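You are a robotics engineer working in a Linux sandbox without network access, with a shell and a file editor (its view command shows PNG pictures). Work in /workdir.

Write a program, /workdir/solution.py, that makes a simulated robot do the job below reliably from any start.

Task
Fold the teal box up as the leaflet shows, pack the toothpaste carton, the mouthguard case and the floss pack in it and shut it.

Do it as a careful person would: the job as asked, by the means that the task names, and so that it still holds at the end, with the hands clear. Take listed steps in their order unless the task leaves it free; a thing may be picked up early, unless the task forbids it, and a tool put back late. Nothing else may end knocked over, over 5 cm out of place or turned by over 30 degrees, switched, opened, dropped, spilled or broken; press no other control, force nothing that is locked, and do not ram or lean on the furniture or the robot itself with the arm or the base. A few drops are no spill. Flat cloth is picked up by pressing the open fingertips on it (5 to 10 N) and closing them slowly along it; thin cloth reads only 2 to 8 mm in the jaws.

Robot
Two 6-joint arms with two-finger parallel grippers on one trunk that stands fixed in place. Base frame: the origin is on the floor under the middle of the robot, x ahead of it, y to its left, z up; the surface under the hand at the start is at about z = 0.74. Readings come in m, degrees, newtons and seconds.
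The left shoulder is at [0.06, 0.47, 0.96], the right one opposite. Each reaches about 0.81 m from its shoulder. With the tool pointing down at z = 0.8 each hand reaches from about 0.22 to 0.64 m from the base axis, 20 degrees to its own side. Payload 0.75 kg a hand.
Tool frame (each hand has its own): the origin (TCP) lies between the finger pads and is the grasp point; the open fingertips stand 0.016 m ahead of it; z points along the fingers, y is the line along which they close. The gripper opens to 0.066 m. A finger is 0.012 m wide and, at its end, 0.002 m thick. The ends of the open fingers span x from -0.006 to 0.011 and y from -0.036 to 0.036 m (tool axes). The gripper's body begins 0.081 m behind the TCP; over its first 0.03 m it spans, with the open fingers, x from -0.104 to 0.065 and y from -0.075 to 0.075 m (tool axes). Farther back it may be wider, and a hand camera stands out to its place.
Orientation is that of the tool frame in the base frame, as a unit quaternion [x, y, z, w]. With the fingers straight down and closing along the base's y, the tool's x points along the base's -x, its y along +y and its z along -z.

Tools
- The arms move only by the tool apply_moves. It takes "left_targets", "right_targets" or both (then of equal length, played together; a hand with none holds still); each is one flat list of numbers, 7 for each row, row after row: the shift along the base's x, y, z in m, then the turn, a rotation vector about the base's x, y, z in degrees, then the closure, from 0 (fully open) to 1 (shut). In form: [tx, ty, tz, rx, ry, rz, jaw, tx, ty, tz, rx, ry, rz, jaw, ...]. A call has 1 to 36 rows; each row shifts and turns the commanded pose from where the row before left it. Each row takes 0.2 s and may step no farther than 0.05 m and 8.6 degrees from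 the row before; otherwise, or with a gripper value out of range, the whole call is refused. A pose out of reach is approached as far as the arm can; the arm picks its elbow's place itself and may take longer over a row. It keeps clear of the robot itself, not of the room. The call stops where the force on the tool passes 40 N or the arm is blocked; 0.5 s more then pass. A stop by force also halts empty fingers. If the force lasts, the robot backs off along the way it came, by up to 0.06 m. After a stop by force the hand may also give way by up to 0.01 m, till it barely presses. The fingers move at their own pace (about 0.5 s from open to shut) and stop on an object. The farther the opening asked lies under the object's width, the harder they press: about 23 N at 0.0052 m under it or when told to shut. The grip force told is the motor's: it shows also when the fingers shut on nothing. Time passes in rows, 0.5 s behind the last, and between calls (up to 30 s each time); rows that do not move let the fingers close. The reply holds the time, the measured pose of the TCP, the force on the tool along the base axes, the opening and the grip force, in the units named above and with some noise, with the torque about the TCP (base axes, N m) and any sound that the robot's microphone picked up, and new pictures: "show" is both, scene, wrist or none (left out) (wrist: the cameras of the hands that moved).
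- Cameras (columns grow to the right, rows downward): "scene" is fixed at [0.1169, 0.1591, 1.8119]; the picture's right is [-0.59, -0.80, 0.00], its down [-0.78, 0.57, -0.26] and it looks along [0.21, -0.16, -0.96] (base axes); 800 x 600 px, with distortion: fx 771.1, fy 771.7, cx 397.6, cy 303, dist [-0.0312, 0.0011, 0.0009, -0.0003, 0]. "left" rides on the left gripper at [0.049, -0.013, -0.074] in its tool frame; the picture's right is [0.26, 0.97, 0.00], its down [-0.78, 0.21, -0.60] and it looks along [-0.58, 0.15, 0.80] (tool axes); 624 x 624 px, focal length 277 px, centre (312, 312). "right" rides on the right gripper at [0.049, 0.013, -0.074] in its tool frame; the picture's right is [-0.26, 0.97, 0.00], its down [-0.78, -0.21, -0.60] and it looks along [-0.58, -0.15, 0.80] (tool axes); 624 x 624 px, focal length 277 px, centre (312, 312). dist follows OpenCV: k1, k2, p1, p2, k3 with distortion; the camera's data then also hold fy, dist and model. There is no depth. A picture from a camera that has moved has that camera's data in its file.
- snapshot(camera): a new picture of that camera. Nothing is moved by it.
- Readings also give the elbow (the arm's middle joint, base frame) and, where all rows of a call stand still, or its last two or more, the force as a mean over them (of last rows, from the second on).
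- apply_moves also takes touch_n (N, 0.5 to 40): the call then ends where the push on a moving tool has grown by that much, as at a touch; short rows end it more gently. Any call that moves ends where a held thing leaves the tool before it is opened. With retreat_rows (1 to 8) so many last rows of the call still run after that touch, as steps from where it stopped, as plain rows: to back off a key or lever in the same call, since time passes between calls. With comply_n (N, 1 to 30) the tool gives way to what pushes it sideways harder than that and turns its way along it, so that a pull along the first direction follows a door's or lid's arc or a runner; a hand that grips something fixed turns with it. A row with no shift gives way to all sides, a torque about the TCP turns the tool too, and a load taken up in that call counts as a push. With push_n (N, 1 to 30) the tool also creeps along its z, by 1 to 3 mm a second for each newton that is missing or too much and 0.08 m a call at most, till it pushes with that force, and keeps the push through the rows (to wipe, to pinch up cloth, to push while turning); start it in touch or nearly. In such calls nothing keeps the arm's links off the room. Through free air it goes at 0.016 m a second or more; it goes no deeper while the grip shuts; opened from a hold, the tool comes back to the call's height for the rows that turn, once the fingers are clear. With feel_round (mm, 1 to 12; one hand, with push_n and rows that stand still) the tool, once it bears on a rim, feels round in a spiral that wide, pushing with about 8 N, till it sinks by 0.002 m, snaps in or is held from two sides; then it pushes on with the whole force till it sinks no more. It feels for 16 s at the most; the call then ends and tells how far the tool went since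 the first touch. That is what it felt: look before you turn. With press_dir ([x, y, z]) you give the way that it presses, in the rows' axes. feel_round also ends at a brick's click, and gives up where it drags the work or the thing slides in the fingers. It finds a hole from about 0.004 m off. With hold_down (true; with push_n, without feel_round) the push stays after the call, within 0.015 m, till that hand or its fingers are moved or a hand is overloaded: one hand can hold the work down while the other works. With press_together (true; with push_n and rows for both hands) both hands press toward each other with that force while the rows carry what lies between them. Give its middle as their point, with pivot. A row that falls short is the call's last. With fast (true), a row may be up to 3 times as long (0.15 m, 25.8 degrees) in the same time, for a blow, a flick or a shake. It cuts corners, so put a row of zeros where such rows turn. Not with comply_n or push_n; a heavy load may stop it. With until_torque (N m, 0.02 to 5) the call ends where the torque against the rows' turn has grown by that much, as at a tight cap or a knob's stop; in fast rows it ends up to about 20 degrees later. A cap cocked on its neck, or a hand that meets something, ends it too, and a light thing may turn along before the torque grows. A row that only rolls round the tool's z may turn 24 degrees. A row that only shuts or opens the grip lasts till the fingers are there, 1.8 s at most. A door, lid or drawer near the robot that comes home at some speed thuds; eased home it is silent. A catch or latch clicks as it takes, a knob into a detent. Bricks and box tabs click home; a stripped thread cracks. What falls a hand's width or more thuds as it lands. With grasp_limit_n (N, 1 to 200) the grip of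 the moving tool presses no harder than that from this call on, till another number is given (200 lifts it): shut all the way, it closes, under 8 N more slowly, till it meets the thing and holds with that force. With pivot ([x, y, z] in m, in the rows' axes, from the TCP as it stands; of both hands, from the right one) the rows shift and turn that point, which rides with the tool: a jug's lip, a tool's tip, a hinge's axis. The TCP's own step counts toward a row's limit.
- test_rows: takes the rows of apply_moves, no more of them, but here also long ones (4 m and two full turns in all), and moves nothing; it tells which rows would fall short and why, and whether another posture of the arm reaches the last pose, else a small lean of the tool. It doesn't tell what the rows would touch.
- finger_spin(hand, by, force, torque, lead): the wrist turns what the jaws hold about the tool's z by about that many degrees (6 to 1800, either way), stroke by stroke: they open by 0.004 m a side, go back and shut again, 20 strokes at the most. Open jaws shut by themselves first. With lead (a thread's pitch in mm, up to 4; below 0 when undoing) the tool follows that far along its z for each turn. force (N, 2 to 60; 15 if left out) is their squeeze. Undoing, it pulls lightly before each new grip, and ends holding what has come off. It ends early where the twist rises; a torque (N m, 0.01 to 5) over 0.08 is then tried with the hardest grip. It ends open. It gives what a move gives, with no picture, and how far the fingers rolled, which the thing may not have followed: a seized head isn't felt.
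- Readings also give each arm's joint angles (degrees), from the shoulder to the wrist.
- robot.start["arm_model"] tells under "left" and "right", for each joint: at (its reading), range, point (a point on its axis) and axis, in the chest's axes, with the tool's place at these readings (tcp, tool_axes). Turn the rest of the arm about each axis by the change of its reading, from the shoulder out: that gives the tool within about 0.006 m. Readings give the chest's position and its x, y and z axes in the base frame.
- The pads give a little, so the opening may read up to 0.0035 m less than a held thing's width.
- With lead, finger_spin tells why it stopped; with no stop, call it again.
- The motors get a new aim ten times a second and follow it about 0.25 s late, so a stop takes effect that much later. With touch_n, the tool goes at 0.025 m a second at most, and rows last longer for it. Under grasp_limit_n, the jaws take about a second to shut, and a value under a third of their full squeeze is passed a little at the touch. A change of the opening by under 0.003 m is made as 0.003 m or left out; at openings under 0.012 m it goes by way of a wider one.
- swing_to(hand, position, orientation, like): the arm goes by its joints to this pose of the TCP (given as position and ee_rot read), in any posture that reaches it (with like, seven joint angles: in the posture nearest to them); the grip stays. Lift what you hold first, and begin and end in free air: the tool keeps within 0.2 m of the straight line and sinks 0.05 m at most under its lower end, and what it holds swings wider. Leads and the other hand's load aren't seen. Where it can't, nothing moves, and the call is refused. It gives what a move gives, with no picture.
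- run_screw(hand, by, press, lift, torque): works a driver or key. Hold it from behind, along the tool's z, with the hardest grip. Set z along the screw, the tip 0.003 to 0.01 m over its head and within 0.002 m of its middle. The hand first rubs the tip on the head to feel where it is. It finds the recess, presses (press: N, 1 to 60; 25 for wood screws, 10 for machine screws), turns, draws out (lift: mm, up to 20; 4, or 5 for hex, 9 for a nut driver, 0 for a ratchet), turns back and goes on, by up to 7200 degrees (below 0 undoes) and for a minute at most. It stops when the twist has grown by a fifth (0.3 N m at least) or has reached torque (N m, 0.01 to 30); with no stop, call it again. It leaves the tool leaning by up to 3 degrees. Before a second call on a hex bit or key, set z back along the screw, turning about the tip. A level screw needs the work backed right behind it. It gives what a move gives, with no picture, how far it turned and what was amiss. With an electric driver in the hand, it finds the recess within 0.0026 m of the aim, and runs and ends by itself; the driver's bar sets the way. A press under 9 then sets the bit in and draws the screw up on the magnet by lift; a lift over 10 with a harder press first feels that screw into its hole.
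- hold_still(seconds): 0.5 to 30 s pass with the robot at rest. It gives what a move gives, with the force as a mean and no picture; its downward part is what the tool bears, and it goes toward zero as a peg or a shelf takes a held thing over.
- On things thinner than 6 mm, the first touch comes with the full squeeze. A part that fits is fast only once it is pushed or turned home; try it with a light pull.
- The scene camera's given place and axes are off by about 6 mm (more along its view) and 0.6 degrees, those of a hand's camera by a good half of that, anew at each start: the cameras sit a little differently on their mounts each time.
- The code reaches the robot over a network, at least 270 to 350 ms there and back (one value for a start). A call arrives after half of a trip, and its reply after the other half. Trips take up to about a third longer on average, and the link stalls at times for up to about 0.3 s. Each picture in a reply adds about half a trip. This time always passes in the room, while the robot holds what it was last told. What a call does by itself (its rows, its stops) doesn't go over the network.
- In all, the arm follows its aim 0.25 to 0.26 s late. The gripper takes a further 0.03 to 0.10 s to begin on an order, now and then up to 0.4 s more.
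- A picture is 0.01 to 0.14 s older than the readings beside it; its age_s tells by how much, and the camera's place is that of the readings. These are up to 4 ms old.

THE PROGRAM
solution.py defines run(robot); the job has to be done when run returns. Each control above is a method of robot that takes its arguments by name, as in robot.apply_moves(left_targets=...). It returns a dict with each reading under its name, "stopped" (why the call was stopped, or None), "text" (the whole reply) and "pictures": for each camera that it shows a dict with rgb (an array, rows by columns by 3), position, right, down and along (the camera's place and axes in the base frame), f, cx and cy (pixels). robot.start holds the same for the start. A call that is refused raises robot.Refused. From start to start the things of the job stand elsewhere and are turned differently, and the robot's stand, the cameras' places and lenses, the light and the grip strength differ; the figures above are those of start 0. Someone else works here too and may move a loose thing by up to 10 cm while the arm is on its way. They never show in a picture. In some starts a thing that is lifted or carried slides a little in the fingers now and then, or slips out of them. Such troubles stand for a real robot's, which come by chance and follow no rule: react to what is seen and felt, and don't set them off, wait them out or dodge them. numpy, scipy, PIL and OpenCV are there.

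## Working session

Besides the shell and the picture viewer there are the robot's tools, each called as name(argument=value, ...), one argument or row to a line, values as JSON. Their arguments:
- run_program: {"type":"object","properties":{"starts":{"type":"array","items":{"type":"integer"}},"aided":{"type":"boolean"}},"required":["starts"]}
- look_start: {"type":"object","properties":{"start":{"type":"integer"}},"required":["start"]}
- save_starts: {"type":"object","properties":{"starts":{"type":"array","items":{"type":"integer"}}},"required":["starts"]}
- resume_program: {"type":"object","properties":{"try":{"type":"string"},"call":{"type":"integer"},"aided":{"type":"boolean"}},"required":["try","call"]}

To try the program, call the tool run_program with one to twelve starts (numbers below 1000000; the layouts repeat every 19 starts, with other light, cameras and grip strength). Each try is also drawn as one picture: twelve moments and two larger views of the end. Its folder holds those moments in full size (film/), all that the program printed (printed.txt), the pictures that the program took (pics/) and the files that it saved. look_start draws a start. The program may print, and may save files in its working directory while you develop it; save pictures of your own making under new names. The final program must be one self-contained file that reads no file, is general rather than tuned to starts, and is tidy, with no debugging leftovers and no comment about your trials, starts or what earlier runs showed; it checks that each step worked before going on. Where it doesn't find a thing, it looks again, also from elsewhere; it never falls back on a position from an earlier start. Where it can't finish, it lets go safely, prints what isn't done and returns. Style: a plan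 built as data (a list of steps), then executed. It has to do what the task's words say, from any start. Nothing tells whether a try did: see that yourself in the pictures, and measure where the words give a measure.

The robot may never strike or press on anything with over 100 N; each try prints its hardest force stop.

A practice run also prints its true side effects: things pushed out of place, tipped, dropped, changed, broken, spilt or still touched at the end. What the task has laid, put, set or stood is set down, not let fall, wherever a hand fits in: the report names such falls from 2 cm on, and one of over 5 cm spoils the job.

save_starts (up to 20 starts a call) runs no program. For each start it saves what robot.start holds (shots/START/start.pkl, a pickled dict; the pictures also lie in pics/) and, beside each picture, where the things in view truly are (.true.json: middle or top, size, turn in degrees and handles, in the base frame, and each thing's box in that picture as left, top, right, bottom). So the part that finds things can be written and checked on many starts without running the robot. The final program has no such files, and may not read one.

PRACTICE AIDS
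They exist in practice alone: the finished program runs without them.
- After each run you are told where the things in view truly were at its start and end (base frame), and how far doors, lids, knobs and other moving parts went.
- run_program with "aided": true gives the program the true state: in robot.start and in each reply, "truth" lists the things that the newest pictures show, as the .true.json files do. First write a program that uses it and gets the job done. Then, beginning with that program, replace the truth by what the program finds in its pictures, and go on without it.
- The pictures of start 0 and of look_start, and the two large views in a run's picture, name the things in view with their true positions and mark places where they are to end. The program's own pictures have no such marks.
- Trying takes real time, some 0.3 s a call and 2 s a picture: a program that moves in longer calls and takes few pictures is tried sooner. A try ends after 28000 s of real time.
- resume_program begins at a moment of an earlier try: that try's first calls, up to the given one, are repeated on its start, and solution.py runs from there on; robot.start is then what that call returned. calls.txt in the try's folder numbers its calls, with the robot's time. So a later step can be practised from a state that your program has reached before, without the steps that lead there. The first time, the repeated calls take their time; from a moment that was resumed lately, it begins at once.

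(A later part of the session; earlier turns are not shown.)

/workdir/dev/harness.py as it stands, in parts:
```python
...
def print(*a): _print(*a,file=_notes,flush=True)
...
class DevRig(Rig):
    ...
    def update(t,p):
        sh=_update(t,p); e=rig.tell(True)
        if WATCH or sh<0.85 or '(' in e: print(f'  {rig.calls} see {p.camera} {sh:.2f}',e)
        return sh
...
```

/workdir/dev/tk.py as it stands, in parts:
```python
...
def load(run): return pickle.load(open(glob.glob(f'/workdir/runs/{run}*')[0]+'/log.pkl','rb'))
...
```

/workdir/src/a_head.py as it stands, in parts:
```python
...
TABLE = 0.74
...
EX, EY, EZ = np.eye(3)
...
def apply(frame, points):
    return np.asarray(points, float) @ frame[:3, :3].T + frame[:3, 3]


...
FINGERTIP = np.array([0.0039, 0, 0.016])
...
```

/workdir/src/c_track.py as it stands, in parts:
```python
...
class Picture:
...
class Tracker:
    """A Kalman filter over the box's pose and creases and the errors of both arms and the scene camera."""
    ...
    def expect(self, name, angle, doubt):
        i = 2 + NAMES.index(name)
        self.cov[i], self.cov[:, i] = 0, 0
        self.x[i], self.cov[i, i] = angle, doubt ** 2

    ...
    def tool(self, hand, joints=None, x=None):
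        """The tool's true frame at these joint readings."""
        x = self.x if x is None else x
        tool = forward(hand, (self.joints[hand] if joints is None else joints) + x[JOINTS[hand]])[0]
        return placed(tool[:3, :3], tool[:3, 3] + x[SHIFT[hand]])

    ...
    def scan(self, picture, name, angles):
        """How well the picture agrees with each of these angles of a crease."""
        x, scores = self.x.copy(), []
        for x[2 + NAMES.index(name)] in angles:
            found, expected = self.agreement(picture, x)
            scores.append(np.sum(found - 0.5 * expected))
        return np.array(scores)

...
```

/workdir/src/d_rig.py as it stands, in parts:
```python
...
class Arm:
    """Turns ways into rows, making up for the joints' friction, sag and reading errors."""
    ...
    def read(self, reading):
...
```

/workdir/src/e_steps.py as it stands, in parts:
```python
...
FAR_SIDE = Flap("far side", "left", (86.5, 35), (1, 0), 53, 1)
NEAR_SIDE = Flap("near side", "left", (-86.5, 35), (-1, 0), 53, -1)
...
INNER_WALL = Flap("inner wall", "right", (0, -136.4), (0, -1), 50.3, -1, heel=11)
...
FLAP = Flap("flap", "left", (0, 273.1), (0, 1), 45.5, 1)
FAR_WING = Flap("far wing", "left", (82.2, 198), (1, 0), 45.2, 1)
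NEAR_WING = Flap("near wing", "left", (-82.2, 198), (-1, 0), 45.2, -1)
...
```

```bash
cd /workdir && cat > dev/lg.py <<'EOF'
import sys,glob,pickle,re,copy
for f in sorted(glob.glob('/workdir/src/?_*.py')): exec(open(f).read())
np.set_printoptions(precision=1,suppress=True,linewidth=200)
TRUE={'left side':'near side','right side':'far side','left front ear':'near front ear','right front ear':'far front ear','left back ear':'near back ear','right back ear':'far back ear','front wall':'front wall','wall top':'wall top','inner wall':'inner wall','back wall':'back wall','lid':'lid','left lid wing':'near wing','right lid wing':'far wing','lid flap':'flap'}
def runs(p): return sorted(glob.glob(f'/workdir/runs/{p}*'))
def calls(d):
    """n, step, reply, state before, true angles so far, true box"""
    L=pickle.load(open(d+'/log.pkl','rb')); M=sorted((c,k) for k,(c,_) in pickle.load(open(d+'/marks.pkl','rb')).items()); known={}; box=None
    for n,r,st in L[1:]:
        for t in r.get('truth') or []:
            if t['name'][9:] in TRUE: known[TRUE[t['name'][9:]]]=t['now']
            if t['name']=='teal box': box=t
        yield n,max([k for c,k in M if c<n],default=-1),r,st,dict(known),box
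def tracker(st):
    T=Tracker(); T.__dict__.update(copy.deepcopy(st['tracker'])); return T
EOF
cat > dev/sc1.py <<'EOF'
exec(open('/workdir/dev/lg.py').read())
P={4:'far side',5:'near side',8:'inner wall',10:'flap',11:'far wing',12:'near wing'}
for d in runs('052'):
    out=[]
    for n,step,r,st,known,box in calls(d):
        c,a=r['args']
        if c=='snapshot' and a['camera']!='scene' and step in P:
            T=tracker(st); h=a['camera']; z=T.tool(h)[2,3]-TABLE
            if T.width[h]<30 or z<0.1: continue
            p=Picture(h,r['pictures'][h]); name=P[step]; T.expect(name,30,12); sh=T.update(p)
            A=np.arange(-4,101,2.); S=T.scan(p,name,A); best=np.median(A[S>S.max()-3]); far=S[np.abs(A-best)>9].max()
            out.append(f"{name[0]}{name.split()[-1][0]} {known.get(name,0):.0f}:{best:.0f}/{S.max()-far:.0f}"+(f'({sh:.2f})' if sh<.8 else ''))
    print(d[-3:],*out,sep='  ')
EOF
time python3 dev/sc1.py
```

```text
100  fs 0:10/12  ns 0:5/46  ns 28:28/50  ns 24:21/60  iw 0:2/2
102  fs 0:0/0  ns 0:6/22  iw 0:1/3  ff 0:11/9(0.72)  ff 31:34/36(0.72)  ff 31:34/36(0.75)
104  fs 0:10/15  ns 0:5/23  iw 0:0/4  ff 0:11/9(0.78)  fw 1:22/10  nw 0:16/4  nw 72:74/40
108  fs 0:12/3  ns 0:5/52  ns 1:5/52  ns 0:4/38
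110  fs 0:12/8  fs 30:26/36  fs 35:33/50
112
t95  fs 0:10/12  ns 0:6/21  iw 0:1/7  ff 0:8/12(0.70)  fw 0:20/10  nw 0:15/8
t99  fs 0:14/13  ns 0:5/35  ns 1:6/24  iw 0:11/12
real	0m19.474s
user	0m19.713s
sys	0m0.490s
```

```bash
cd /workdir && cat > dev/sc2.py <<'EOF'
exec(open('/workdir/dev/lg.py').read())
P={4:FAR_SIDE,5:NEAR_SIDE,8:INNER_WALL,10:FLAP,11:FAR_WING,12:NEAR_WING}
for d in runs(sys.argv[1]):
    C=list(calls(d)); idx={c[0]:i for i,c in enumerate(C)}; out=[]
    for n,line in re.findall(r'(\d+) w ([\d. :/]+)',open(d+'/notes.txt').read()):
        steps=re.findall(r'(\d+):(\d+)/(\d+)',line); i=idx[int(n)]-len(steps); F=P[C[i][1]]; h=F.hand
        if C[i-3][4].get(F.name,0)>2.5: continue
        def tips(k):
            r=C[k][2]; T=tracker(C[i][3]); A=Arm(h,Tracker(),r); t=T.tool(h,A.joints); w=A.width/2000+0.001
            return 1000*(apply(t,[FINGERTIP+s*F.closing*w*EY for s in (1,-1)])[:,2]-TABLE)
        j=i-3
        while len(C[j][2]['args'][1].get(h+'_targets',[]))<30 or C[j-1][2]['args'][1].get(h+'_targets') and C[j-1][3]['arms'][h]['push'].any(): j-=1
        lo,lv,pin,pinch=tips(j),tips(i-2),tips(i-1),tips(i)
        nxt=[c[4].get(F.name) for c in C[idx[int(n)]+4:idx[int(n)]+5]]
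        out.append(f"{F.name[0]}{F.name.split()[-1][0]} o{lv[0]-lo[0]:.1f},{pinch[0]-lo[0]:.1f} h{lv[1]-lo[0]:.1f},{pinch[1]-lo[0]:.1f} >{steps[-1][0]}={nxt[0]:.0f}")
    print(d[-3:],*out,sep=' | ')
EOF
python3 dev/sc2.py 052
```

```text
100 | fs o0.7,0.3 h3.0,2.4 >17=4 | ns o0.6,0.5 h2.9,2.6 >42=18 | iw o0.4,0.3 h2.6,2.3 >42=15
102 | fs o0.4,0.3 h2.6,2.2 >17=4 | ns o0.4,0.7 h2.9,2.8 >42=19 | iw o0.5,0.5 h2.5,2.0 >42=15 | ff o1.2,0.8 h3.3,2.6 >11=0 | ff o0.9,0.7 h2.9,2.5 >11=0 | ff o0.9,0.8 h2.9,2.6 >11=0 | ff o2.5,0.8 h4.5,2.7 >14=2 | ff o0.8,0.8 h2.8,2.6 >33=17
104 | fs o0.9,1.3 h3.1,3.3 >14=1 | fs o0.8,1.1 h3.0,3.0 >33=15 | ns o0.2,1.0 h2.5,3.0 >24=5 | iw o0.4,0.5 h2.3,2.3 >33=2 | iw o1.2,1.4 h3.1,2.9 >42=16 | ff o0.5,0.6 h2.8,2.7 >33=12 | fw o0.1,0.1 h2.5,2.0 >24=10 | nw o0.3,0.5 h2.3,2.2 >42=15
108 | fs o0.5,0.9 h2.8,2.9 >14=2 | fs o1.0,1.4 h3.1,3.2 >33=12 | ns o0.4,0.8 h2.7,2.8 >42=18
110 | fs o0.8,1.3 h2.9,3.2 >33=14
112
t95 | fs o0.9,0.9 h3.0,3.0 >17=5 | ns o0.4,0.8 h2.8,2.9 >42=21 | iw o0.5,0.4 h2.8,2.3 >42=15 | ff o0.3,0.3 h2.6,2.4 >14=3 | fw o-0.0,0.2 h2.0,2.0 >33=14 | nw o0.7,0.8 h2.9,2.9 >42=22
t99 | fs o0.6,1.3 h2.8,3.0 >24=10 | ns o0.8,1.2 h3.1,3.1 >42=20 | iw o0.8,0.6 h2.9,2.5 >42=16
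```

```bash
cd /workdir && wc -l src/*.py && cat src/a_head.py src/b_box.py
```

```text
  127 src/a_head.py
   92 src/b_box.py
  295 src/c_track.py
  113 src/c_work.py
  254 src/d_rig.py
  493 src/e_steps.py
  142 src/e_things.py
   52 src/f_plan.py
 1568 total
"""Fold the teal mailer box, pack the three things in it and shut it.

The box is tracked as a chain of hinged panels in the pictures of all three cameras. The same
filter learns how far each hand truly is from where its motors say it is.

Box axes (mm): X points away from the robot, Y toward the lid, Z up from the table.
"""
import re
from dataclasses import dataclass, field

import cv2
import numpy as np
from scipy.ndimage import map_coordinates
from scipy.spatial.transform import Rotation

TABLE = 0.74
HANDS = ("left", "right")
EX, EY, EZ = np.eye(3)


class Trouble(Exception):
    """A step did not work out."""


# ---------------------------------------------------------------- geometry

def unit(v):
    v = np.asarray(v, float)
    return v / np.maximum(np.linalg.norm(v, axis=-1, keepdims=True), 1e-12)


def sin(degrees):
    return np.sin(np.radians(degrees))


def cos(degrees):
    return np.cos(np.radians(degrees))


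def wrap(degrees):
    return (degrees + 180) % 360 - 180


def turn(vector):
    """Rotation matrix of a rotation vector in degrees."""
    return Rotation.from_rotvec(np.asarray(vector, float), degrees=True).as_matrix()


def turn_between(start, end):
    return Rotation.from_matrix(end @ start.T).as_rotvec(degrees=True)


def axes(z, y):
    """Tool orientation with the fingers along z, closing along y."""
    z = unit(z)
    y = unit(np.asarray(y, float) - z * (z @ y))
    return np.column_stack([np.cross(y, z), y, z])


def placed(rotation, position):
    frame = np.eye(4)
    frame[:3, :3], frame[:3, 3] = rotation, position
    return frame


def apply(frame, points):
    return np.asarray(points, float) @ frame[:3, :3].T + frame[:3, 3]


def nudged(frame, change):
    """The frame shifted by change[:3] (m) and turned about its origin by change[3:] (degrees)."""
    return placed(turn(change[3:]) @ frame[:3, :3], frame[:3, 3] + change[:3])


# ---------------------------------------------------------------- the arms

SHOULDER = {"left": np.array([0.06, 0.47, 0.96]), "right": np.array([0.06, -0.47, 0.96])}
JOINT_SIGN = {"left": np.array([-1, 1, 1, -1, 1, -1]), "right": np.ones(6)}
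UPPER_ARM, FOREARM, WRIST_TO_TCP = np.array([0.05955, 0, 0.3]), 0.3, 0.2
JOINT_LOW = np.array([-172, -60, 35, -170, -100, -170])
JOINT_HIGH = np.array([172, 68, 174, 170, 120, 170])
FINGERTIP = np.array([0.0039, 0, 0.016])
OPEN = 66.0
MOUNT = {"left": placed(turn([-31.16, -23.97, 72.43]), [0.0488, -0.0127, -0.0743]),
         "right": placed(turn([-25.67, -33.36, 100.80]), [0.0488, 0.0127, -0.0743])}


def forward(hand, q):
    """The tool's frame, and each joint's axis and a point on it."""
    base = turn(EZ * q[0])
    upper = base @ turn(EY * q[1])
    fore = upper @ turn(EY * q[2])
    rolled = fore @ turn(EZ * q[3])
    tool = rolled @ turn(EY * q[4]) @ turn(EZ * q[5])
    elbow = SHOULDER[hand] + upper @ UPPER_ARM
    wrist = elbow + fore[:, 2] * FOREARM
    joint_axes = np.array([EZ, base[:, 1], base[:, 1], fore[:, 2], rolled[:, 1], tool[:, 2]])
    points = np.array([SHOULDER[hand], SHOULDER[hand], elbow, wrist, wrist, wrist])
    return placed(tool, wrist + tool[:, 2] * WRIST_TO_TCP), joint_axes, points


def inverse(hand, tool, near):
    """The joint angles for a tool frame that lie nearest to the given ones."""
    reach = tool[:3, 3] - tool[:3, 2] * WRIST_TO_TCP - SHOULDER[hand]
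    length, crank = np.linalg.norm(UPPER_ARM), np.arctan2(UPPER_ARM[0], UPPER_ARM[2])
    bend = np.arccos(np.clip((reach @ reach - length ** 2 - FOREARM ** 2) / (2 * length * FOREARM), -1, 1))
    lift = (np.arctan2(np.hypot(*reach[:2]), reach[2])
            - np.arctan2(FOREARM * np.sin(bend), length + FOREARM * np.cos(bend)))
    arm = np.degrees([np.arctan2(reach[1], reach[0]), lift - crank, bend + crank])
    rest = (turn(EZ * arm[0]) @ turn(EY * (arm[1] + arm[2]))).T @ tool[:3, :3]
    options = []
    for s in (1, -1):
        wrist = np.degrees([np.arctan2(s * rest[1, 2], s * rest[0, 2]),
                            s * np.arccos(np.clip(rest[2, 2], -1, 1)),
                            np.arctan2(s * rest[2, 1], -s * rest[2, 0])])
        options.append(np.r_[arm, near[3:] + wrap(wrist - near[3:])])
    return min(options, key=lambda q: np.abs(q - near).sum())


def gravity_torques(hand, q):
    tool, joint_axes, points = forward(hand, q)
    shoulder, elbow, wrist = points[[0, 2, 3]]
    masses = [(0.8, 0.3 * shoulder + 0.7 * elbow, 1), (0.75, (elbow + wrist) / 2, 2),
              (0.85, wrist + tool[:3, :3] @ [-0.015, 0, 0.09], 5)]
    return sum(9.81 * mass * np.cross(centre - points, joint_axes)[:, 2] * (np.arange(6) <= last)
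               for mass, centre, last in masses)


# ---------------------------------------------------------------- the box

def mirrored(outline, sx=-1, sy=1):
    points = [(sx * x, sy * y) for x, y in outline]
    return points if sx * sy > 0 else points[::-1]


def symmetric(right_half):
    return right_half + mirrored(right_half)


HALF_CARD = 1.5
SIDE = [(86.5, -73.3), (139.5, -73.3), (139.5, 73.3), (86.5, 73.3)]
EAR = [(88.6, 73.3), (137.6, 73.3), (137.6, 112.4), (127.8, 132.4), (89.6, 132.4)]
WING = [(82.2, 134.7), (89.8, 137.1), (99.6, 142.5), (108.9, 153), (118.3, 167.4), (127.4, 185.2),
        (127.4, 249.2), (82.2, 266.1)]

# name: parent, a point on the crease, the crease's axis, the outline in the flat blank (anticlockwise)
PANELS = {
    "floor": (None, (0, 0), (0, 0), symmetric([(86.5, -76.5), (86.5, 76.5)])),
    "near side": ("floor", (-86.5, 0), (0, 1), mirrored(SIDE)),
    "far side": ("floor", (86.5, 0), (0, -1), SIDE),
    "near front ear": ("near side", (0, -73.3), (-1, 0), mirrored(EAR, -1, -1)),
    "far front ear": ("far side", (0, -73.3), (-1, 0), mirrored(EAR, 1, -1)),
    "near back ear": ("near side", (0, 73.3), (1, 0), mirrored(EAR)),
    "far back ear": ("far side", (0, 73.3), (1, 0), EAR),
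    "front wall": ("floor", (0, -76.5), (-1, 0), symmetric([(86.5, -129.6), (86.5, -76.5)])),
    "wall top": ("front wall", (0, -129.6), (-1, 0), symmetric([(83.5, -136.4), (83.5, -129.6)])),
    "inner wall": ("wall top", (0, -136.4), (-1, 0), symmetric([(81, -186.7), (83.5, -136.4)])),
    "back wall": ("floor", (0, 76.5), (1, 0), symmetric([(86.5, 76.5), (86.5, 129.6)])),
    "lid": ("back wall", (0, 129.6), (1, 0), symmetric([(82.2, 129.6), (82.2, 273.1)])),
    "near wing": ("lid", (-82.2, 0), (0, 1), mirrored(WING)),
    "far wing": ("lid", (82.2, 0), (0, -1), WING),
    "flap": ("lid", (0, 273.1), (1, 0), symmetric([(77, 273.1), (65.3, 318.6)])),
}
NAMES = list(PANELS)
PARENT = [NAMES.index(PANELS[name][0] or name) for name in NAMES]
CREASE_POINT = np.array([(*PANELS[name][1], 0) for name in NAMES]) / 1000
CREASE_AXIS = np.array([(*PANELS[name][2], 0) for name in NAMES], float)


def panel_frames(pose, angles):
    """Each panel's frame for a pose (x, y, yaw) and the crease angles in the order of NAMES[1:]."""
    frames = [placed(turn(EZ * pose[2]), [pose[0], pose[1], TABLE + HALF_CARD / 1000])]
    for i, rotation in enumerate(turn(CREASE_AXIS[1:] * np.asarray(angles)[:, None]), 1):
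        frames.append(frames[PARENT[i]] @ placed(rotation, CREASE_POINT[i] - rotation @ CREASE_POINT[i]))
    return np.array(frames)


def survey_panels():
    """The panels as bounding planes, as points along their rims, and which creases carry them."""
    planes, cut, rims = [], [], []
    carried = np.eye(len(NAMES), dtype=bool)
    for i, name in enumerate(NAMES):
        carried[i] |= carried[PARENT[i]]
        creases = [k for k in range(1, len(NAMES)) if i in (k, PARENT[k])]
        corners = np.array([(x, y, 0) for x, y in PANELS[name][3]]) / 1000
        bounds = [(*EZ, HALF_CARD / 1000, False), (*-EZ, HALF_CARD / 1000, False)]
        for a, b in zip(corners, np.roll(corners, -1, 0)):
            along = unit(b - a)
            out = np.cross(along, EZ)
            folded = any(np.abs(np.cross([a, b] - CREASE_POINT[k], CREASE_AXIS[k])).max() < 1e-4 for k in creases)
            bounds.append((*out, out @ a, not folded))
            count = int(max(1, np.linalg.norm(b - a) // 0.004))
            for point in a + np.outer((np.arange(count) + 0.5) / count, b - a):
                on_tab = point[1] < -0.186 and 0.028 < abs(point[0]) < 0.066
                rims += [(i, *(point + side * EZ * HALF_CARD / 1000), *along) for side in (1, -1) if not on_tab]
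        bounds = np.array(bounds + bounds[:1] * (10 - len(bounds)))
        planes.append(bounds[:, :4])
        cut.append(bounds[:, 4] > 0)
    rims = np.array(rims)
    return np.array(planes), np.array(cut), rims[:, 0].astype(int), rims[:, 1:4], rims[:, 4:], carried


PLANES, CUT_EDGE, RIM_PANEL, RIM_POINT, RIM_ALONG, CARRIED_BY = survey_panels()


def cast_rays(frames, eye, targets):
    """Where rays from the eye first meet the card (1 is at the target), and whether it is teal there."""
    normals = np.einsum("pij,pkj->kpi", frames[:, :3, :3], PLANES[..., :3])
    gaps = PLANES[..., 3].T + np.einsum("kpi,pi->kp", normals, frames[:, :3, 3] - eye)
    rates = (normals @ (targets - eye).T).astype(np.float32)
    rates[rates == 0] = 1e-9
    crossings = gaps[..., None].astype(np.float32) / rates
    entries = np.where(rates < 0, crossings, 0)
    entry, leave = entries.max(0), np.where(rates > 0, crossings, np.inf).min(0)
    entry[entry >= leave] = np.inf
    panel, ray = entry.argmin(0), np.arange(len(targets))
    face = entries[:, panel, ray].argmax(0)
    return entry[panel, ray], np.isfinite(entry[panel, ray]) & ~CUT_EDGE[panel, face]
```

```bash
cd /workdir && cat src/d_rig.py
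```

```text
# ---------------------------------------------------------------- moving

DEAD_BAND = np.array([0.15, 1.05, 0.37, 0.12, 0.2, 0.1])
SAG = np.array([0, 0.18, 0.03, 0.3, 0.15, 0])
STIFFNESS = np.array([2.8, 2.85, 5.3, 2.2, 4.0, 1.0])
DOWN = axes(-EZ, EY)


@dataclass
class Way:
    """A place for the middle of the fingertips, the tool's axes, the opening (mm) and the push (N) there."""
    position: np.ndarray
    rotation: np.ndarray
    opening: float = None
    push: np.ndarray = field(default_factory=lambda: np.zeros(3))


class Spot:
    """Axes that lie on the table, in which ways are given in mm."""

    def __init__(self, x, y, yaw):
        self.pose = np.array([x, y, yaw])
        self.frame = placed(turn(EZ * yaw), [x, y, TABLE])

    def __call__(self, point, rotation, opening=None, push=(0, 0, 0)):
        yaw = self.frame[:3, :3]
        return Way(apply(self.frame, np.divide(point, 1000)), yaw @ rotation, opening, yaw @ push)

    def local(self, position):
        return (position - self.frame[:3, 3]) @ self.frame[:3, :3] * 1000


def closure(opening):
    return float(np.clip(1 - opening / OPEN, 0, 1))


def row_between(start, end):
    """The shift and turn from one frame to another, and how many rows they take."""
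    row = np.r_[end[:3, 3] - start[:3, 3], turn_between(start[:3, :3], end[:3, :3])]
    return row, max(1, np.linalg.norm(row[:3]) / 0.0495, np.linalg.norm(row[3:]) / 8.5)


class Arm:
    """Turns ways into rows, making up for the joints' friction, sag and reading errors."""

    def __init__(self, hand, tracker, reading):
        self.hand, self.tracker, self.slack, self.rise = hand, tracker, np.zeros(6), 0
        self.read(reading)
        self.settle()
        self.opening = self.width

    def read(self, reading):
        joints = np.array(reading[self.hand + "_joint angles"])[[0, 1, 3, 4, 5, 6]] * JOINT_SIGN[self.hand]
        tool, joint_axes, points = forward(self.hand, joints)
        slopes = np.cross(joint_axes, tool[:3, 3] - points)
        miss = reading[self.hand + "_position"] - tool[:3, 3]
        self.joints = joints + np.degrees(slopes @ np.linalg.solve(slopes.T @ slopes + 0.01 * np.eye(3), miss))
        self.tracker.arm_moved(self.hand, self.joints)
        self.width = self.tracker.width[self.hand] = reading[self.hand + "_grip_width"] * 1000
        self.squeeze = reading[self.hand + "_finger_force"]
        self.force = np.array(reading[self.hand + "_contact_force"])

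    def command_for(self, joints, push):
        tool, joint_axes, points = forward(self.hand, joints)
        wind_up = np.cross(joint_axes, apply(tool, FINGERTIP) - points) @ push / STIFFNESS
        return forward(self.hand, joints + wind_up + self.slack - SAG * gravity_torques(self.hand, joints))[0]

    def push_for(self, shift):
        """The push on the fingertips that makes the joints give by this much."""
        tool, joint_axes, points = forward(self.hand, self.joints)
        levers = np.cross(joint_axes, apply(tool, FINGERTIP) - points)
        return np.linalg.solve(levers.T @ (levers * np.radians(1 / STIFFNESS)[:, None]), shift)

    def settle(self):
        """Take the arm's present place as the one that its command stands for."""
        self.goal, self.push, self.rise = self.joints, np.zeros(3), 0
        self.command = self.command_for(self.goal, self.push)

    def way_at(self, joints):
        tool = self.tracker.tool(self.hand, joints)
        return Way(apply(tool, FINGERTIP) - self.rise * EZ, tool[:3, :3])

    def here(self):
        return self.way_at(self.joints)

    def joints_for(self, way, near):
        error, shift = self.tracker.x[JOINTS[self.hand]], self.tracker.x[SHIFT[self.hand]]
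        tool = placed(way.rotation, way.position + self.rise * EZ - way.rotation @ FINGERTIP - shift)
        return inverse(self.hand, tool, near + error) - error

    def posture(self, way):
        """The joint angles for a way with the forearm and the hand least rolled."""
        return self.joints_for(way, np.array([0, 0, 90, 0, 60, 0.0]))

    def plan(self, ways, step, degrees):
        """The commanded frames and openings, one for each row, that lead through the ways."""
        frames, openings, start = [self.command], [self.opening], self.way_at(self.goal)
        for way in ways:
            push, opening = self.push, self.opening
            widening = 0 if way.opening is None else way.opening - opening
            shift, swing = way.position - start.position, turn_between(start.rotation, way.rotation)
            count = int(np.ceil(max(1, np.linalg.norm(shift) * 1000 / step, np.linalg.norm(swing) / degrees,
                                    abs(widening) / step, np.linalg.norm(way.push - push) / 7) - 1e-6))
            for part in np.arange(1, count + 1) / count:
                between = Way(start.position + shift * part, turn(swing * part) @ start.rotation)
                joints = self.joints_for(between, self.goal)
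                self.slack = np.clip(self.slack + 10 * (joints - self.goal), -DEAD_BAND, DEAD_BAND)
                self.goal, self.push, self.opening = joints, push + (way.push - push) * part, opening + widening * part
                command = self.command_for(joints, self.push)
                repeats = int(np.ceil(row_between(frames[-1], command)[1]))
                frames += [command] * repeats
                openings += [self.opening] * repeats
            start = way
        # The fingers follow their orders a row sooner than the arm does.
        return list(zip(frames[1:] + frames[-1:] * int(openings[-1] != openings[-2]), openings))

    def rows(self, plan):
        rows = []
        for command, opening in plan:
            row, lengths = row_between(self.command, command)
            self.command = nudged(self.command, row / lengths)
            rows += [*map(float, row / lengths), closure(opening)]
        return rows


class Rig:
    """The robot with its cameras."""

    PARKED = {"left": (0.27, 0.55, 1.03), "right": (0.27, -0.5, 1.03)}

    def __init__(self, robot):
        self.robot, self.tracker = robot, Tracker()
        self.arms = {hand: Arm(hand, self.tracker, robot.start) for hand in HANDS}
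        self.reply, self.seen, self.clicks, self.places, self.attempt = robot.start, None, 0, {}, 0

    def call(self, control, **arguments):
        self.reply = getattr(self.robot, control)(**arguments)
        self.clicks += str(self.reply.get("heard")).count("click")
        if "left_position" in self.reply:
            for arm in self.arms.values():
                arm.read(self.reply)
        return self.reply

    def move(self, step=40, degrees=7.5, pressing=False, holding=False, options=None, **ways):
        """Lead one or both hands through their ways. Raises Trouble if they are stopped."""
        arms = [self.arms[hand] for hand in ways]
        plans = [arm.plan(ways[arm.hand], step, degrees) for arm in arms]
        count, done = max(map(len, plans)), 0
        while done < count:
            part = range(done, min(count, done + 36))
            targets = {arm.hand + "_targets": arm.rows([plan[min(i, len(plan) - 1)] for i in part])
                       for arm, plan in zip(arms, plans)}
            stopped = self.call("apply_moves", **targets, **(options or {}))["stopped"]
            done += len(part)
            if stopped:
                for arm in arms:
                    arm.command = forward(arm.hand, arm.joints)[0]
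                if holding or "left the tool" not in stopped:
                    for arm in arms:
                        arm.goal, arm.push = arm.joints, np.zeros(3)
                    raise Trouble(stopped)
                row = re.search(r"row (\d+)", stopped)
                done = part[int(row[1]) - 1] if row else part[-1]
            elif any(float(metres) > 0.006 or float(angle) > 6 for metres, angle in
                     re.findall(r"short by ([\d.]+) m and ([\d.]+) degrees", self.reply["text"])):
                for arm in arms:
                    arm.settle()
                raise Trouble("a place is out of reach")
        if not pressing:
            for arm in arms:
                arm.settle()

    def press(self, **ways):
        """Bear down with each way's push, finding the true height of what lies under the fingers by feel."""
        for _ in range(5):
            self.move(step=4, pressing=True, **{hand: [way] for hand, way in ways.items()})
            misses = {hand: self.arms[hand].here().position[2] - way.position[2] for hand, way in ways.items()}
            note(self, "press " + " ".join(f"{m*1000:.1f}/{self.arms[h].force[2]:.0f}" for h, m in misses.items()))
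            if max(map(abs, misses.values())) < 0.0015:
                return
            for hand, miss in misses.items():
                self.arms[hand].rise += miss
        raise Trouble("the card is not under the fingers")

    def lead(self, hand, way, most=12):
        """Go to a way against the card's spring, pushing as much harder as it takes."""
        arm = self.arms[hand]
        push = arm.push
        for _ in range(3):
            self.move(step=10, degrees=5, pressing=True, **{hand: [Way(way.position, way.rotation, way.opening, push)]})
            lag = way.position - arm.here().position
            if np.linalg.norm(lag) < 0.004:
                return
            push = push + 0.7 * arm.push_for(lag)
            push = push * min(1, most / np.linalg.norm(push))

    def bear(self, hand):
        """Push on where the hand is, as hard as the robot's force limit lets it."""
        arm = self.arms[hand]
        way = arm.way_at(arm.goal)
        for _ in range(4):
            spare = 36.5 - np.linalg.norm(arm.force)
            if spare < 2.5:
                return
            way.push = arm.push + unit(arm.push) * 0.75 * min(spare, 12)
            self.move(pressing=True, **{hand: [way]})

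    def follow(self, steps, **manner):
        """Like move, for a list of steps that each give a way for every moving hand."""
        self.move(**{hand: [step[hand] for step in steps] for hand in steps[0]}, **manner)

    def grip(self, hand, opening, limit=200):
        """Move the fingers alone."""
        self.arms[hand].opening = opening
        self.call("apply_moves", **{hand + "_targets": [0] * 6 + [closure(opening)]}, grasp_limit_n=limit)

    def wait(self, seconds):
        self.call("hold_still", seconds=seconds)

    def picture(self, camera):
        return Picture(camera, self.call("snapshot", camera=camera)["pictures"][camera])

    def look(self, camera):
        self.seen = self.picture(camera)
        return self.tracker.update(self.seen)

    def check(self, camera):
        if self.look(camera) < 0.6:
            raise Trouble("the box is not where it was")

    def box(self):
        return Spot(*self.tracker.x[POSE])

    def travel(self, **ways):
        """Go to a way over the top of everything on the table."""
        routes = {}
        for hand, way in ways.items():
            here = self.arms[hand].here()
            up, over = (np.r_[w.position[:2], max(w.position[2], TABLE + 0.12)] for w in (here, way))
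            routes[hand] = [Way(up, here.rotation), Way(over, way.rotation, way.opening), way]
            roll = self.arms[hand].posture(way)[5] - self.arms[hand].joints[5]
            if np.linalg.norm(turn_between(here.rotation, way.rotation)) > 140 or abs(roll) > 170:
                routes[hand].insert(1, Way((up + over) / 2, DOWN))
        self.move(**routes)

    def park(self, *hands):
        """Clear the scene camera's view."""
        ways = {hand: Way(np.array(self.PARKED[hand]), axes(-EZ, EX if hand == "left" else -EX)) for hand in hands}
        away = {hand: way for hand, way in ways.items()
                if np.linalg.norm(self.arms[hand].here().position - way.position) > 0.03}
        if away:
            self.travel(**away)
```

```bash
cd /workdir && sed -n 1,260p src/e_steps.py
```

```text
# ---------------------------------------------------------------- the steps

def lean(x, y):
    """The fingers' direction when the hand leans by these angles toward X and toward Y."""
    return unit([-sin(x) / cos(x), -sin(y) / cos(y), -1])


def find_box(rig, turns=range(-45, 46, 3)):
    """Take a clear look at the box from above, searching the table if it isn't where it was."""
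    rig.park(*HANDS)
    if rig.look("scene") < 0.7:
        rig.tracker.search(rig.seen, turns)
        if rig.tracker.update(rig.seen) < 0.6:
            raise Trouble("the box is not in sight")


def get_ready(rig):
    for hand in HANDS:
        picture = Picture(hand, rig.robot.start["pictures"][hand])
        rig.tracker.mount[hand] = fit_mount(picture, rig.arms[hand].width)[0]
    rig.park(*HANDS)
    rig.tracker.x[POSE] = 0.35, 0.15, 0
    rig.tracker.search(rig.picture("scene"), range(-180, 180, 3))
    find_box(rig)


# Where along the box each hand presses to slide it, and how it is held.
ON_BLANK = {"left": (160, axes(lean(0, 10), EX)), "right": (-155, axes(lean(0, -30), -EX))}
ON_TRAY = {"left": (190, axes(lean(0, 10), EY)), "right": (0, axes(lean(0, -12), EY))}


def slide_box(rig, goal):
    """Press a fingertip of each hand on the card and draw the box to its place."""
    spots = ON_TRAY if rig.tracker.angle("front wall") > 45 else ON_BLANK
    for _ in range(4):
        start, miss = rig.box(), goal - rig.box().pose
        if np.hypot(*miss[:2]) < 0.012 and abs(miss[2]) < 4:
            return
        points = {hand: (np.clip(1000 * (0.3 - start((0, y, 0), DOWN).position[0]), 0, 55), y) for hand, (y, _) in spots.items()}
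        if np.linalg.norm(start((*points["right"], 0), DOWN).position[:2] - SHOULDER["right"][:2]) > 0.66:
            points, miss = {"left": points["left"]}, np.array([min(miss[0], 0), 0.6 * miss[1], 0])

        def ways(part, height, press=0):
            spot = Spot(*(start.pose + part * miss))
            return {hand: Way(spot((*point, height), DOWN).position, spots[hand][1], 0, -press * EZ)
                    for hand, point in points.items()}

        rig.travel(**ways(0, 65))
        rig.check("left")
        rig.follow([ways(0, 12)], step=15)
        rig.press(**ways(0, 4, 6))
        rig.follow([ways(part, 4, 6) for part in np.linspace(0, 1, int(2 + np.abs(miss * [120, 120, 0.6]).max()))]
                   + [ways(1, 4), ways(1, 30)], step=15)
        rig.tracker.x[POSE] += miss
        rig.tracker.may_have_slid(15)
        find_box(rig)
    raise Trouble("the box does not slide to its place")


@dataclass
class Flap:
    """A panel that lies flat, and how to take it: at a point of its crease, from which it reaches outward."""
    name: str
    hand: str
    point: tuple
    outward: tuple
    width: float
    closing: int
    heel: float = 13


def rest_after(angle):
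    """The angle to which a crease springs back."""
    return max(0, 0.63 * (angle - 10))


class Folder:
    """A hand astride a crease: its inner fingertip pins the card down, its outer one works the panel."""

    def __init__(self, rig, flap):
        self.rig, self.flap, self.arm = rig, flap, rig.arms[flap.hand]
        self.outward, self.point = np.array([*flap.outward, 0.0]), np.array([*flap.point, 0.0])
        self.wide, self.rest = min(OPEN, flap.width + flap.heel), rig.tracker.angle(flap.name)
        self.home = rig.box().pose

    def way(self, behind, tilt, gap, press=0, up=0, opening=None):
        """The inner fingertip so far behind the crease, and the outer one a gap from it, raised by the tilt."""
        across = cos(tilt) * self.outward + sin(tilt) * EZ
        tool = axes(sin(tilt) * self.outward - cos(tilt) * EZ, self.flap.closing * across)
        heel = self.point - (behind + 2.5) * self.outward + (max(3, -gap * sin(tilt)) + up) * EZ
        return self.rig.box()(heel + (2.5 + gap / 2) * across, tool, opening or gap, -press * EZ)

    def go(self, *ways, **manner):
        self.rig.move(**{self.flap.hand: ways}, pressing=True, **manner)

    def anchor(self, behind):
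        """Correct the box's place by the inner fingertip, which is known to be so far behind the crease."""
        box, here = self.rig.box(), self.arm.here()
        heel = here.position - self.flap.closing * here.rotation[:, 1] * (self.arm.width / 2 + 2.5) / 1000
        miss = (box.local(heel) - self.point) @ self.outward + behind + 2.5
        self.rig.tracker.x[:2] += (box.frame[:3, :3] @ self.outward)[:2] * miss / 1000

    def draw_home(self, behind, gap):
        """Undo the blank's creep by drawing it back under the inner fingertip."""
        creep = self.rig.box().pose[:2] - self.home[:2]
        if np.hypot(*creep) > 0.01:
            self.go(self.way(behind, 3, gap, 6))
            self.rig.tracker.x[:2] -= creep
            self.go(self.way(behind - 2, 3, gap, 5), self.way(behind, 3, gap, 6), step=6)

    def sight(self):
        """Come down over the panel and look at it on the way."""
        hand = self.flap.hand
        self.rig.travel(**{hand: self.way(8, -5, self.wide, up=105)})
        self.rig.look(hand)
        self.rig.move(**{hand: [self.way(8, -5, self.wide, up=25 + self.flap.width * sin(self.rest))]}, step=20)
        self.rig.check(hand)

    def let_go(self, behind, tilt):
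        """Open up, see where the card has slid to, and stand astride the panel again."""
        gap = min(OPEN, self.arm.width + 3)
        self.rig.grip(self.flap.hand, gap)
        self.go(self.way(behind, tilt, gap, up=6), self.way(behind, tilt, max(gap, 45), up=6), step=12)
        self.rig.tracker.expect(self.flap.name, self.rest, 12)
        self.rig.tracker.may_have_slid(12)
        self.rig.look("scene")
        self.go(self.way(4, tilt, OPEN, up=6), self.way(4, 0, OPEN, up=6), step=12)
        note(self.rig, f"rest {self.rest:.0f}")

    def stroke(self, top):
        """Pinch the panel by its edge and tip it up for as long as the pinch holds."""
        start, wide, length = self.rest, self.wide, self.flap.width * cos(self.rest)
        behind, low, level = wide - length, -np.degrees(5.5 / wide), -np.degrees(2.1 / wide)
        self.go(self.way(behind - 5, low, OPEN, up=5), self.way(behind - 5, low, wide, up=3), self.way(behind - 5, low, wide),
                self.way(behind - 5, low, wide, 4), self.way(behind + 4, low, wide, 4), step=6)
        self.anchor(behind)
        self.draw_home(behind + 4, wide)
        self.go(self.way(behind + 2, level, wide, 4))
        pin, pinch = (20, 12) if start < 2 else (17, 8)
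        self.go(self.way(behind + 2, level, wide, pin))
        self.rig.grip(self.flap.hand, length - 10, pinch)
        gap = self.arm.width + 1.5
        behind = gap - length
        self.anchor(behind)
        line = f"w {self.arm.width:.1f}"
        for tilt in (t for t in (2, 8, 11, 14, 17, 24, 33, 42) if t <= top):
            self.go(self.way(behind + 5 + tilt / 8, tilt, gap, pin - tilt / 12, opening=length - 10), degrees=1.5 if tilt < 20 else 3)
            line += f" {tilt}:{self.arm.width:.0f}/{self.arm.squeeze:.0f}"
            if self.arm.squeeze < 2.5:
                break
            self.rest = max(self.rest, rest_after(start + 1.2 * tilt + 2 - 0.7 * (gap - self.arm.width - 3)))
        note(self.rig, line)
        self.let_go(behind + 5 + tilt / 8 + (self.arm.width - gap) / 2, tilt)

    def raise_edge(self, enough, top):
        """Stroke the panel until a stroke has begun from a high enough angle."""
        for _ in range(6):
            start = self.rest
            self.stroke(top)
            if start >= enough:
                return
        raise Trouble(f"the {self.flap.name} does not lift")

    def sweep(self, behind, path):
        """Pin the card and lead the outer finger along a path of tilts and gaps."""
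        self.rig.tracker.expect(self.flap.name, 75, 15)
        self.go(self.way(behind, 3, OPEN, up=4), step=12)
        self.rig.press(**{self.flap.hand: self.way(behind, 3, OPEN, 8)})
        self.draw_home(behind, OPEN)
        for tilt, gap in path:
            self.go(self.way(behind, tilt, gap, 15, opening=self.arm.opening), degrees=5)
            if gap != self.arm.opening:
                self.rig.grip(self.flap.hand, gap, 14)
            if self.arm.width > max(gap + 8, 30):
                raise Trouble(f"the fingers jam on the {self.flap.name}")
            note(self.rig, f"sweep {tilt},{gap}:{self.arm.width:.0f}/{self.arm.squeeze:.0f}")
        self.rig.wait(1)
        gap = self.arm.width + 3
        self.rig.grip(self.flap.hand, gap)
        self.go(self.way(behind, tilt, gap, 10), self.way(behind, tilt / 2, 40, 10), self.way(behind, 0, OPEN, 6),
                self.way(behind, 0, OPEN, up=5), step=8)
        self.arm.settle()
        self.rig.tracker.may_have_slid(15)


def measure(rig, name, low=0, high=120):
    """The angle of a crease as the scene camera sees it."""
    find_box(rig)
    angles = np.arange(low, high + 1, 2.0)
    scores = rig.tracker.scan(rig.seen, name, angles)
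    angle = np.median(angles[scores > scores.max() - 3])
    rig.tracker.expect(name, angle, 3)
    note(rig, f"measured {name} {angle}")
    return angle


def fold_up(rig, flap, goal, behind=None):
    """Raise a flat panel and bend it so far over that it rests at the goal."""
    if rig.tracker.doubt(flap.name) > 8 and measure(rig, flap.name) < 55:
        rig.tracker.expect(flap.name, 10, 12)
    folder = Folder(rig, flap)
    if folder.rest >= goal:
        return
    folder.sight()
    if folder.rest < 55:
        folder.raise_edge(18, 42)
        folder.sweep(8, [(0, OPEN), (0, 44), (0, 26), (0, 7), (46 if behind else 18, 7)])
    if behind:
        rig.look("scene")
        folder.sweep(behind, [(15, OPEN), (20, 45), (35, 30), (42, 18), (42, 5)])
    for ear in (name for name in NAMES if PANELS[name][0] == flap.name):
        rig.tracker.expect(ear, -5, 5)
    if measure(rig, flap.name) < goal:
        rig.tracker.expect(flap.name, rig.tracker.angle(flap.name), 10)
        raise Trouble(f"the {flap.name} does not stand up")


FAR_SIDE = Flap("far side", "left", (86.5, 35), (1, 0), 53, 1)
NEAR_SIDE = Flap("near side", "left", (-86.5, 35), (-1, 0), 53, -1)


def hold_down(rig, hand, point, tool, press=10):
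    """Pin the card with shut fingers until let_up."""
    box = rig.box()
    rig.travel(**{hand: box((*point, 70), tool, 0)})
    rig.check(hand)
    box = rig.box()
    rig.move(step=15, **{hand: [box((*point, 12), tool, 0)]})
    rig.press(**{hand: box((*point, 4), tool, 0, -press * EZ)})


def let_up(rig, hand):
    here = rig.arms[hand].here()
    rig.move(step=15, **{hand: [here, Way(here.position + 0.03 * EZ, here.rotation)]})


def turn_ear(rig, hand, name, goal):
    """Take the ear between the fingers from above and turn it about its crease."""
    tracker, index = rig.tracker, NAMES.index(name)
    sx, sy = np.sign(PANELS[name][3][0])

    def way(angle, up=0, opening=None):
        x = tracker.x.copy()
        x[2 + index], x[2 + PARENT[index]] = angle, np.interp(angle, (50, 110), (81, 88))
        frame = tracker.frames(x)[index]
        tool = frame[:3, :3] @ axes(-sx * EX, -sy * EZ)
        return Way(apply(frame, np.array([sx * 120, sy * 120, 0]) / 1000) + up * EZ / 1000, tool, opening)

    start = max(0, tracker.angle(name))
    rig.travel(**{hand: way(start, 90, 50)})
    rig.look(hand)
    rig.move(**{hand: [way(start, 31)]})
    rig.check(hand)
    rig.move(step=15, pressing=True, **{hand: [way(start, 31, 36), way(start)]})
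    tracker.expect(name, 88, 12)
    rig.grip(hand, 0, 20)
    if not 1.2 < rig.arms[hand].width < 6:
        raise Trouble(f"the {name} is not between the fingers")
    rig.move(step=12, pressing=True, **{hand: [way(angle) for angle in np.linspace(start, goal, 20)]})
```

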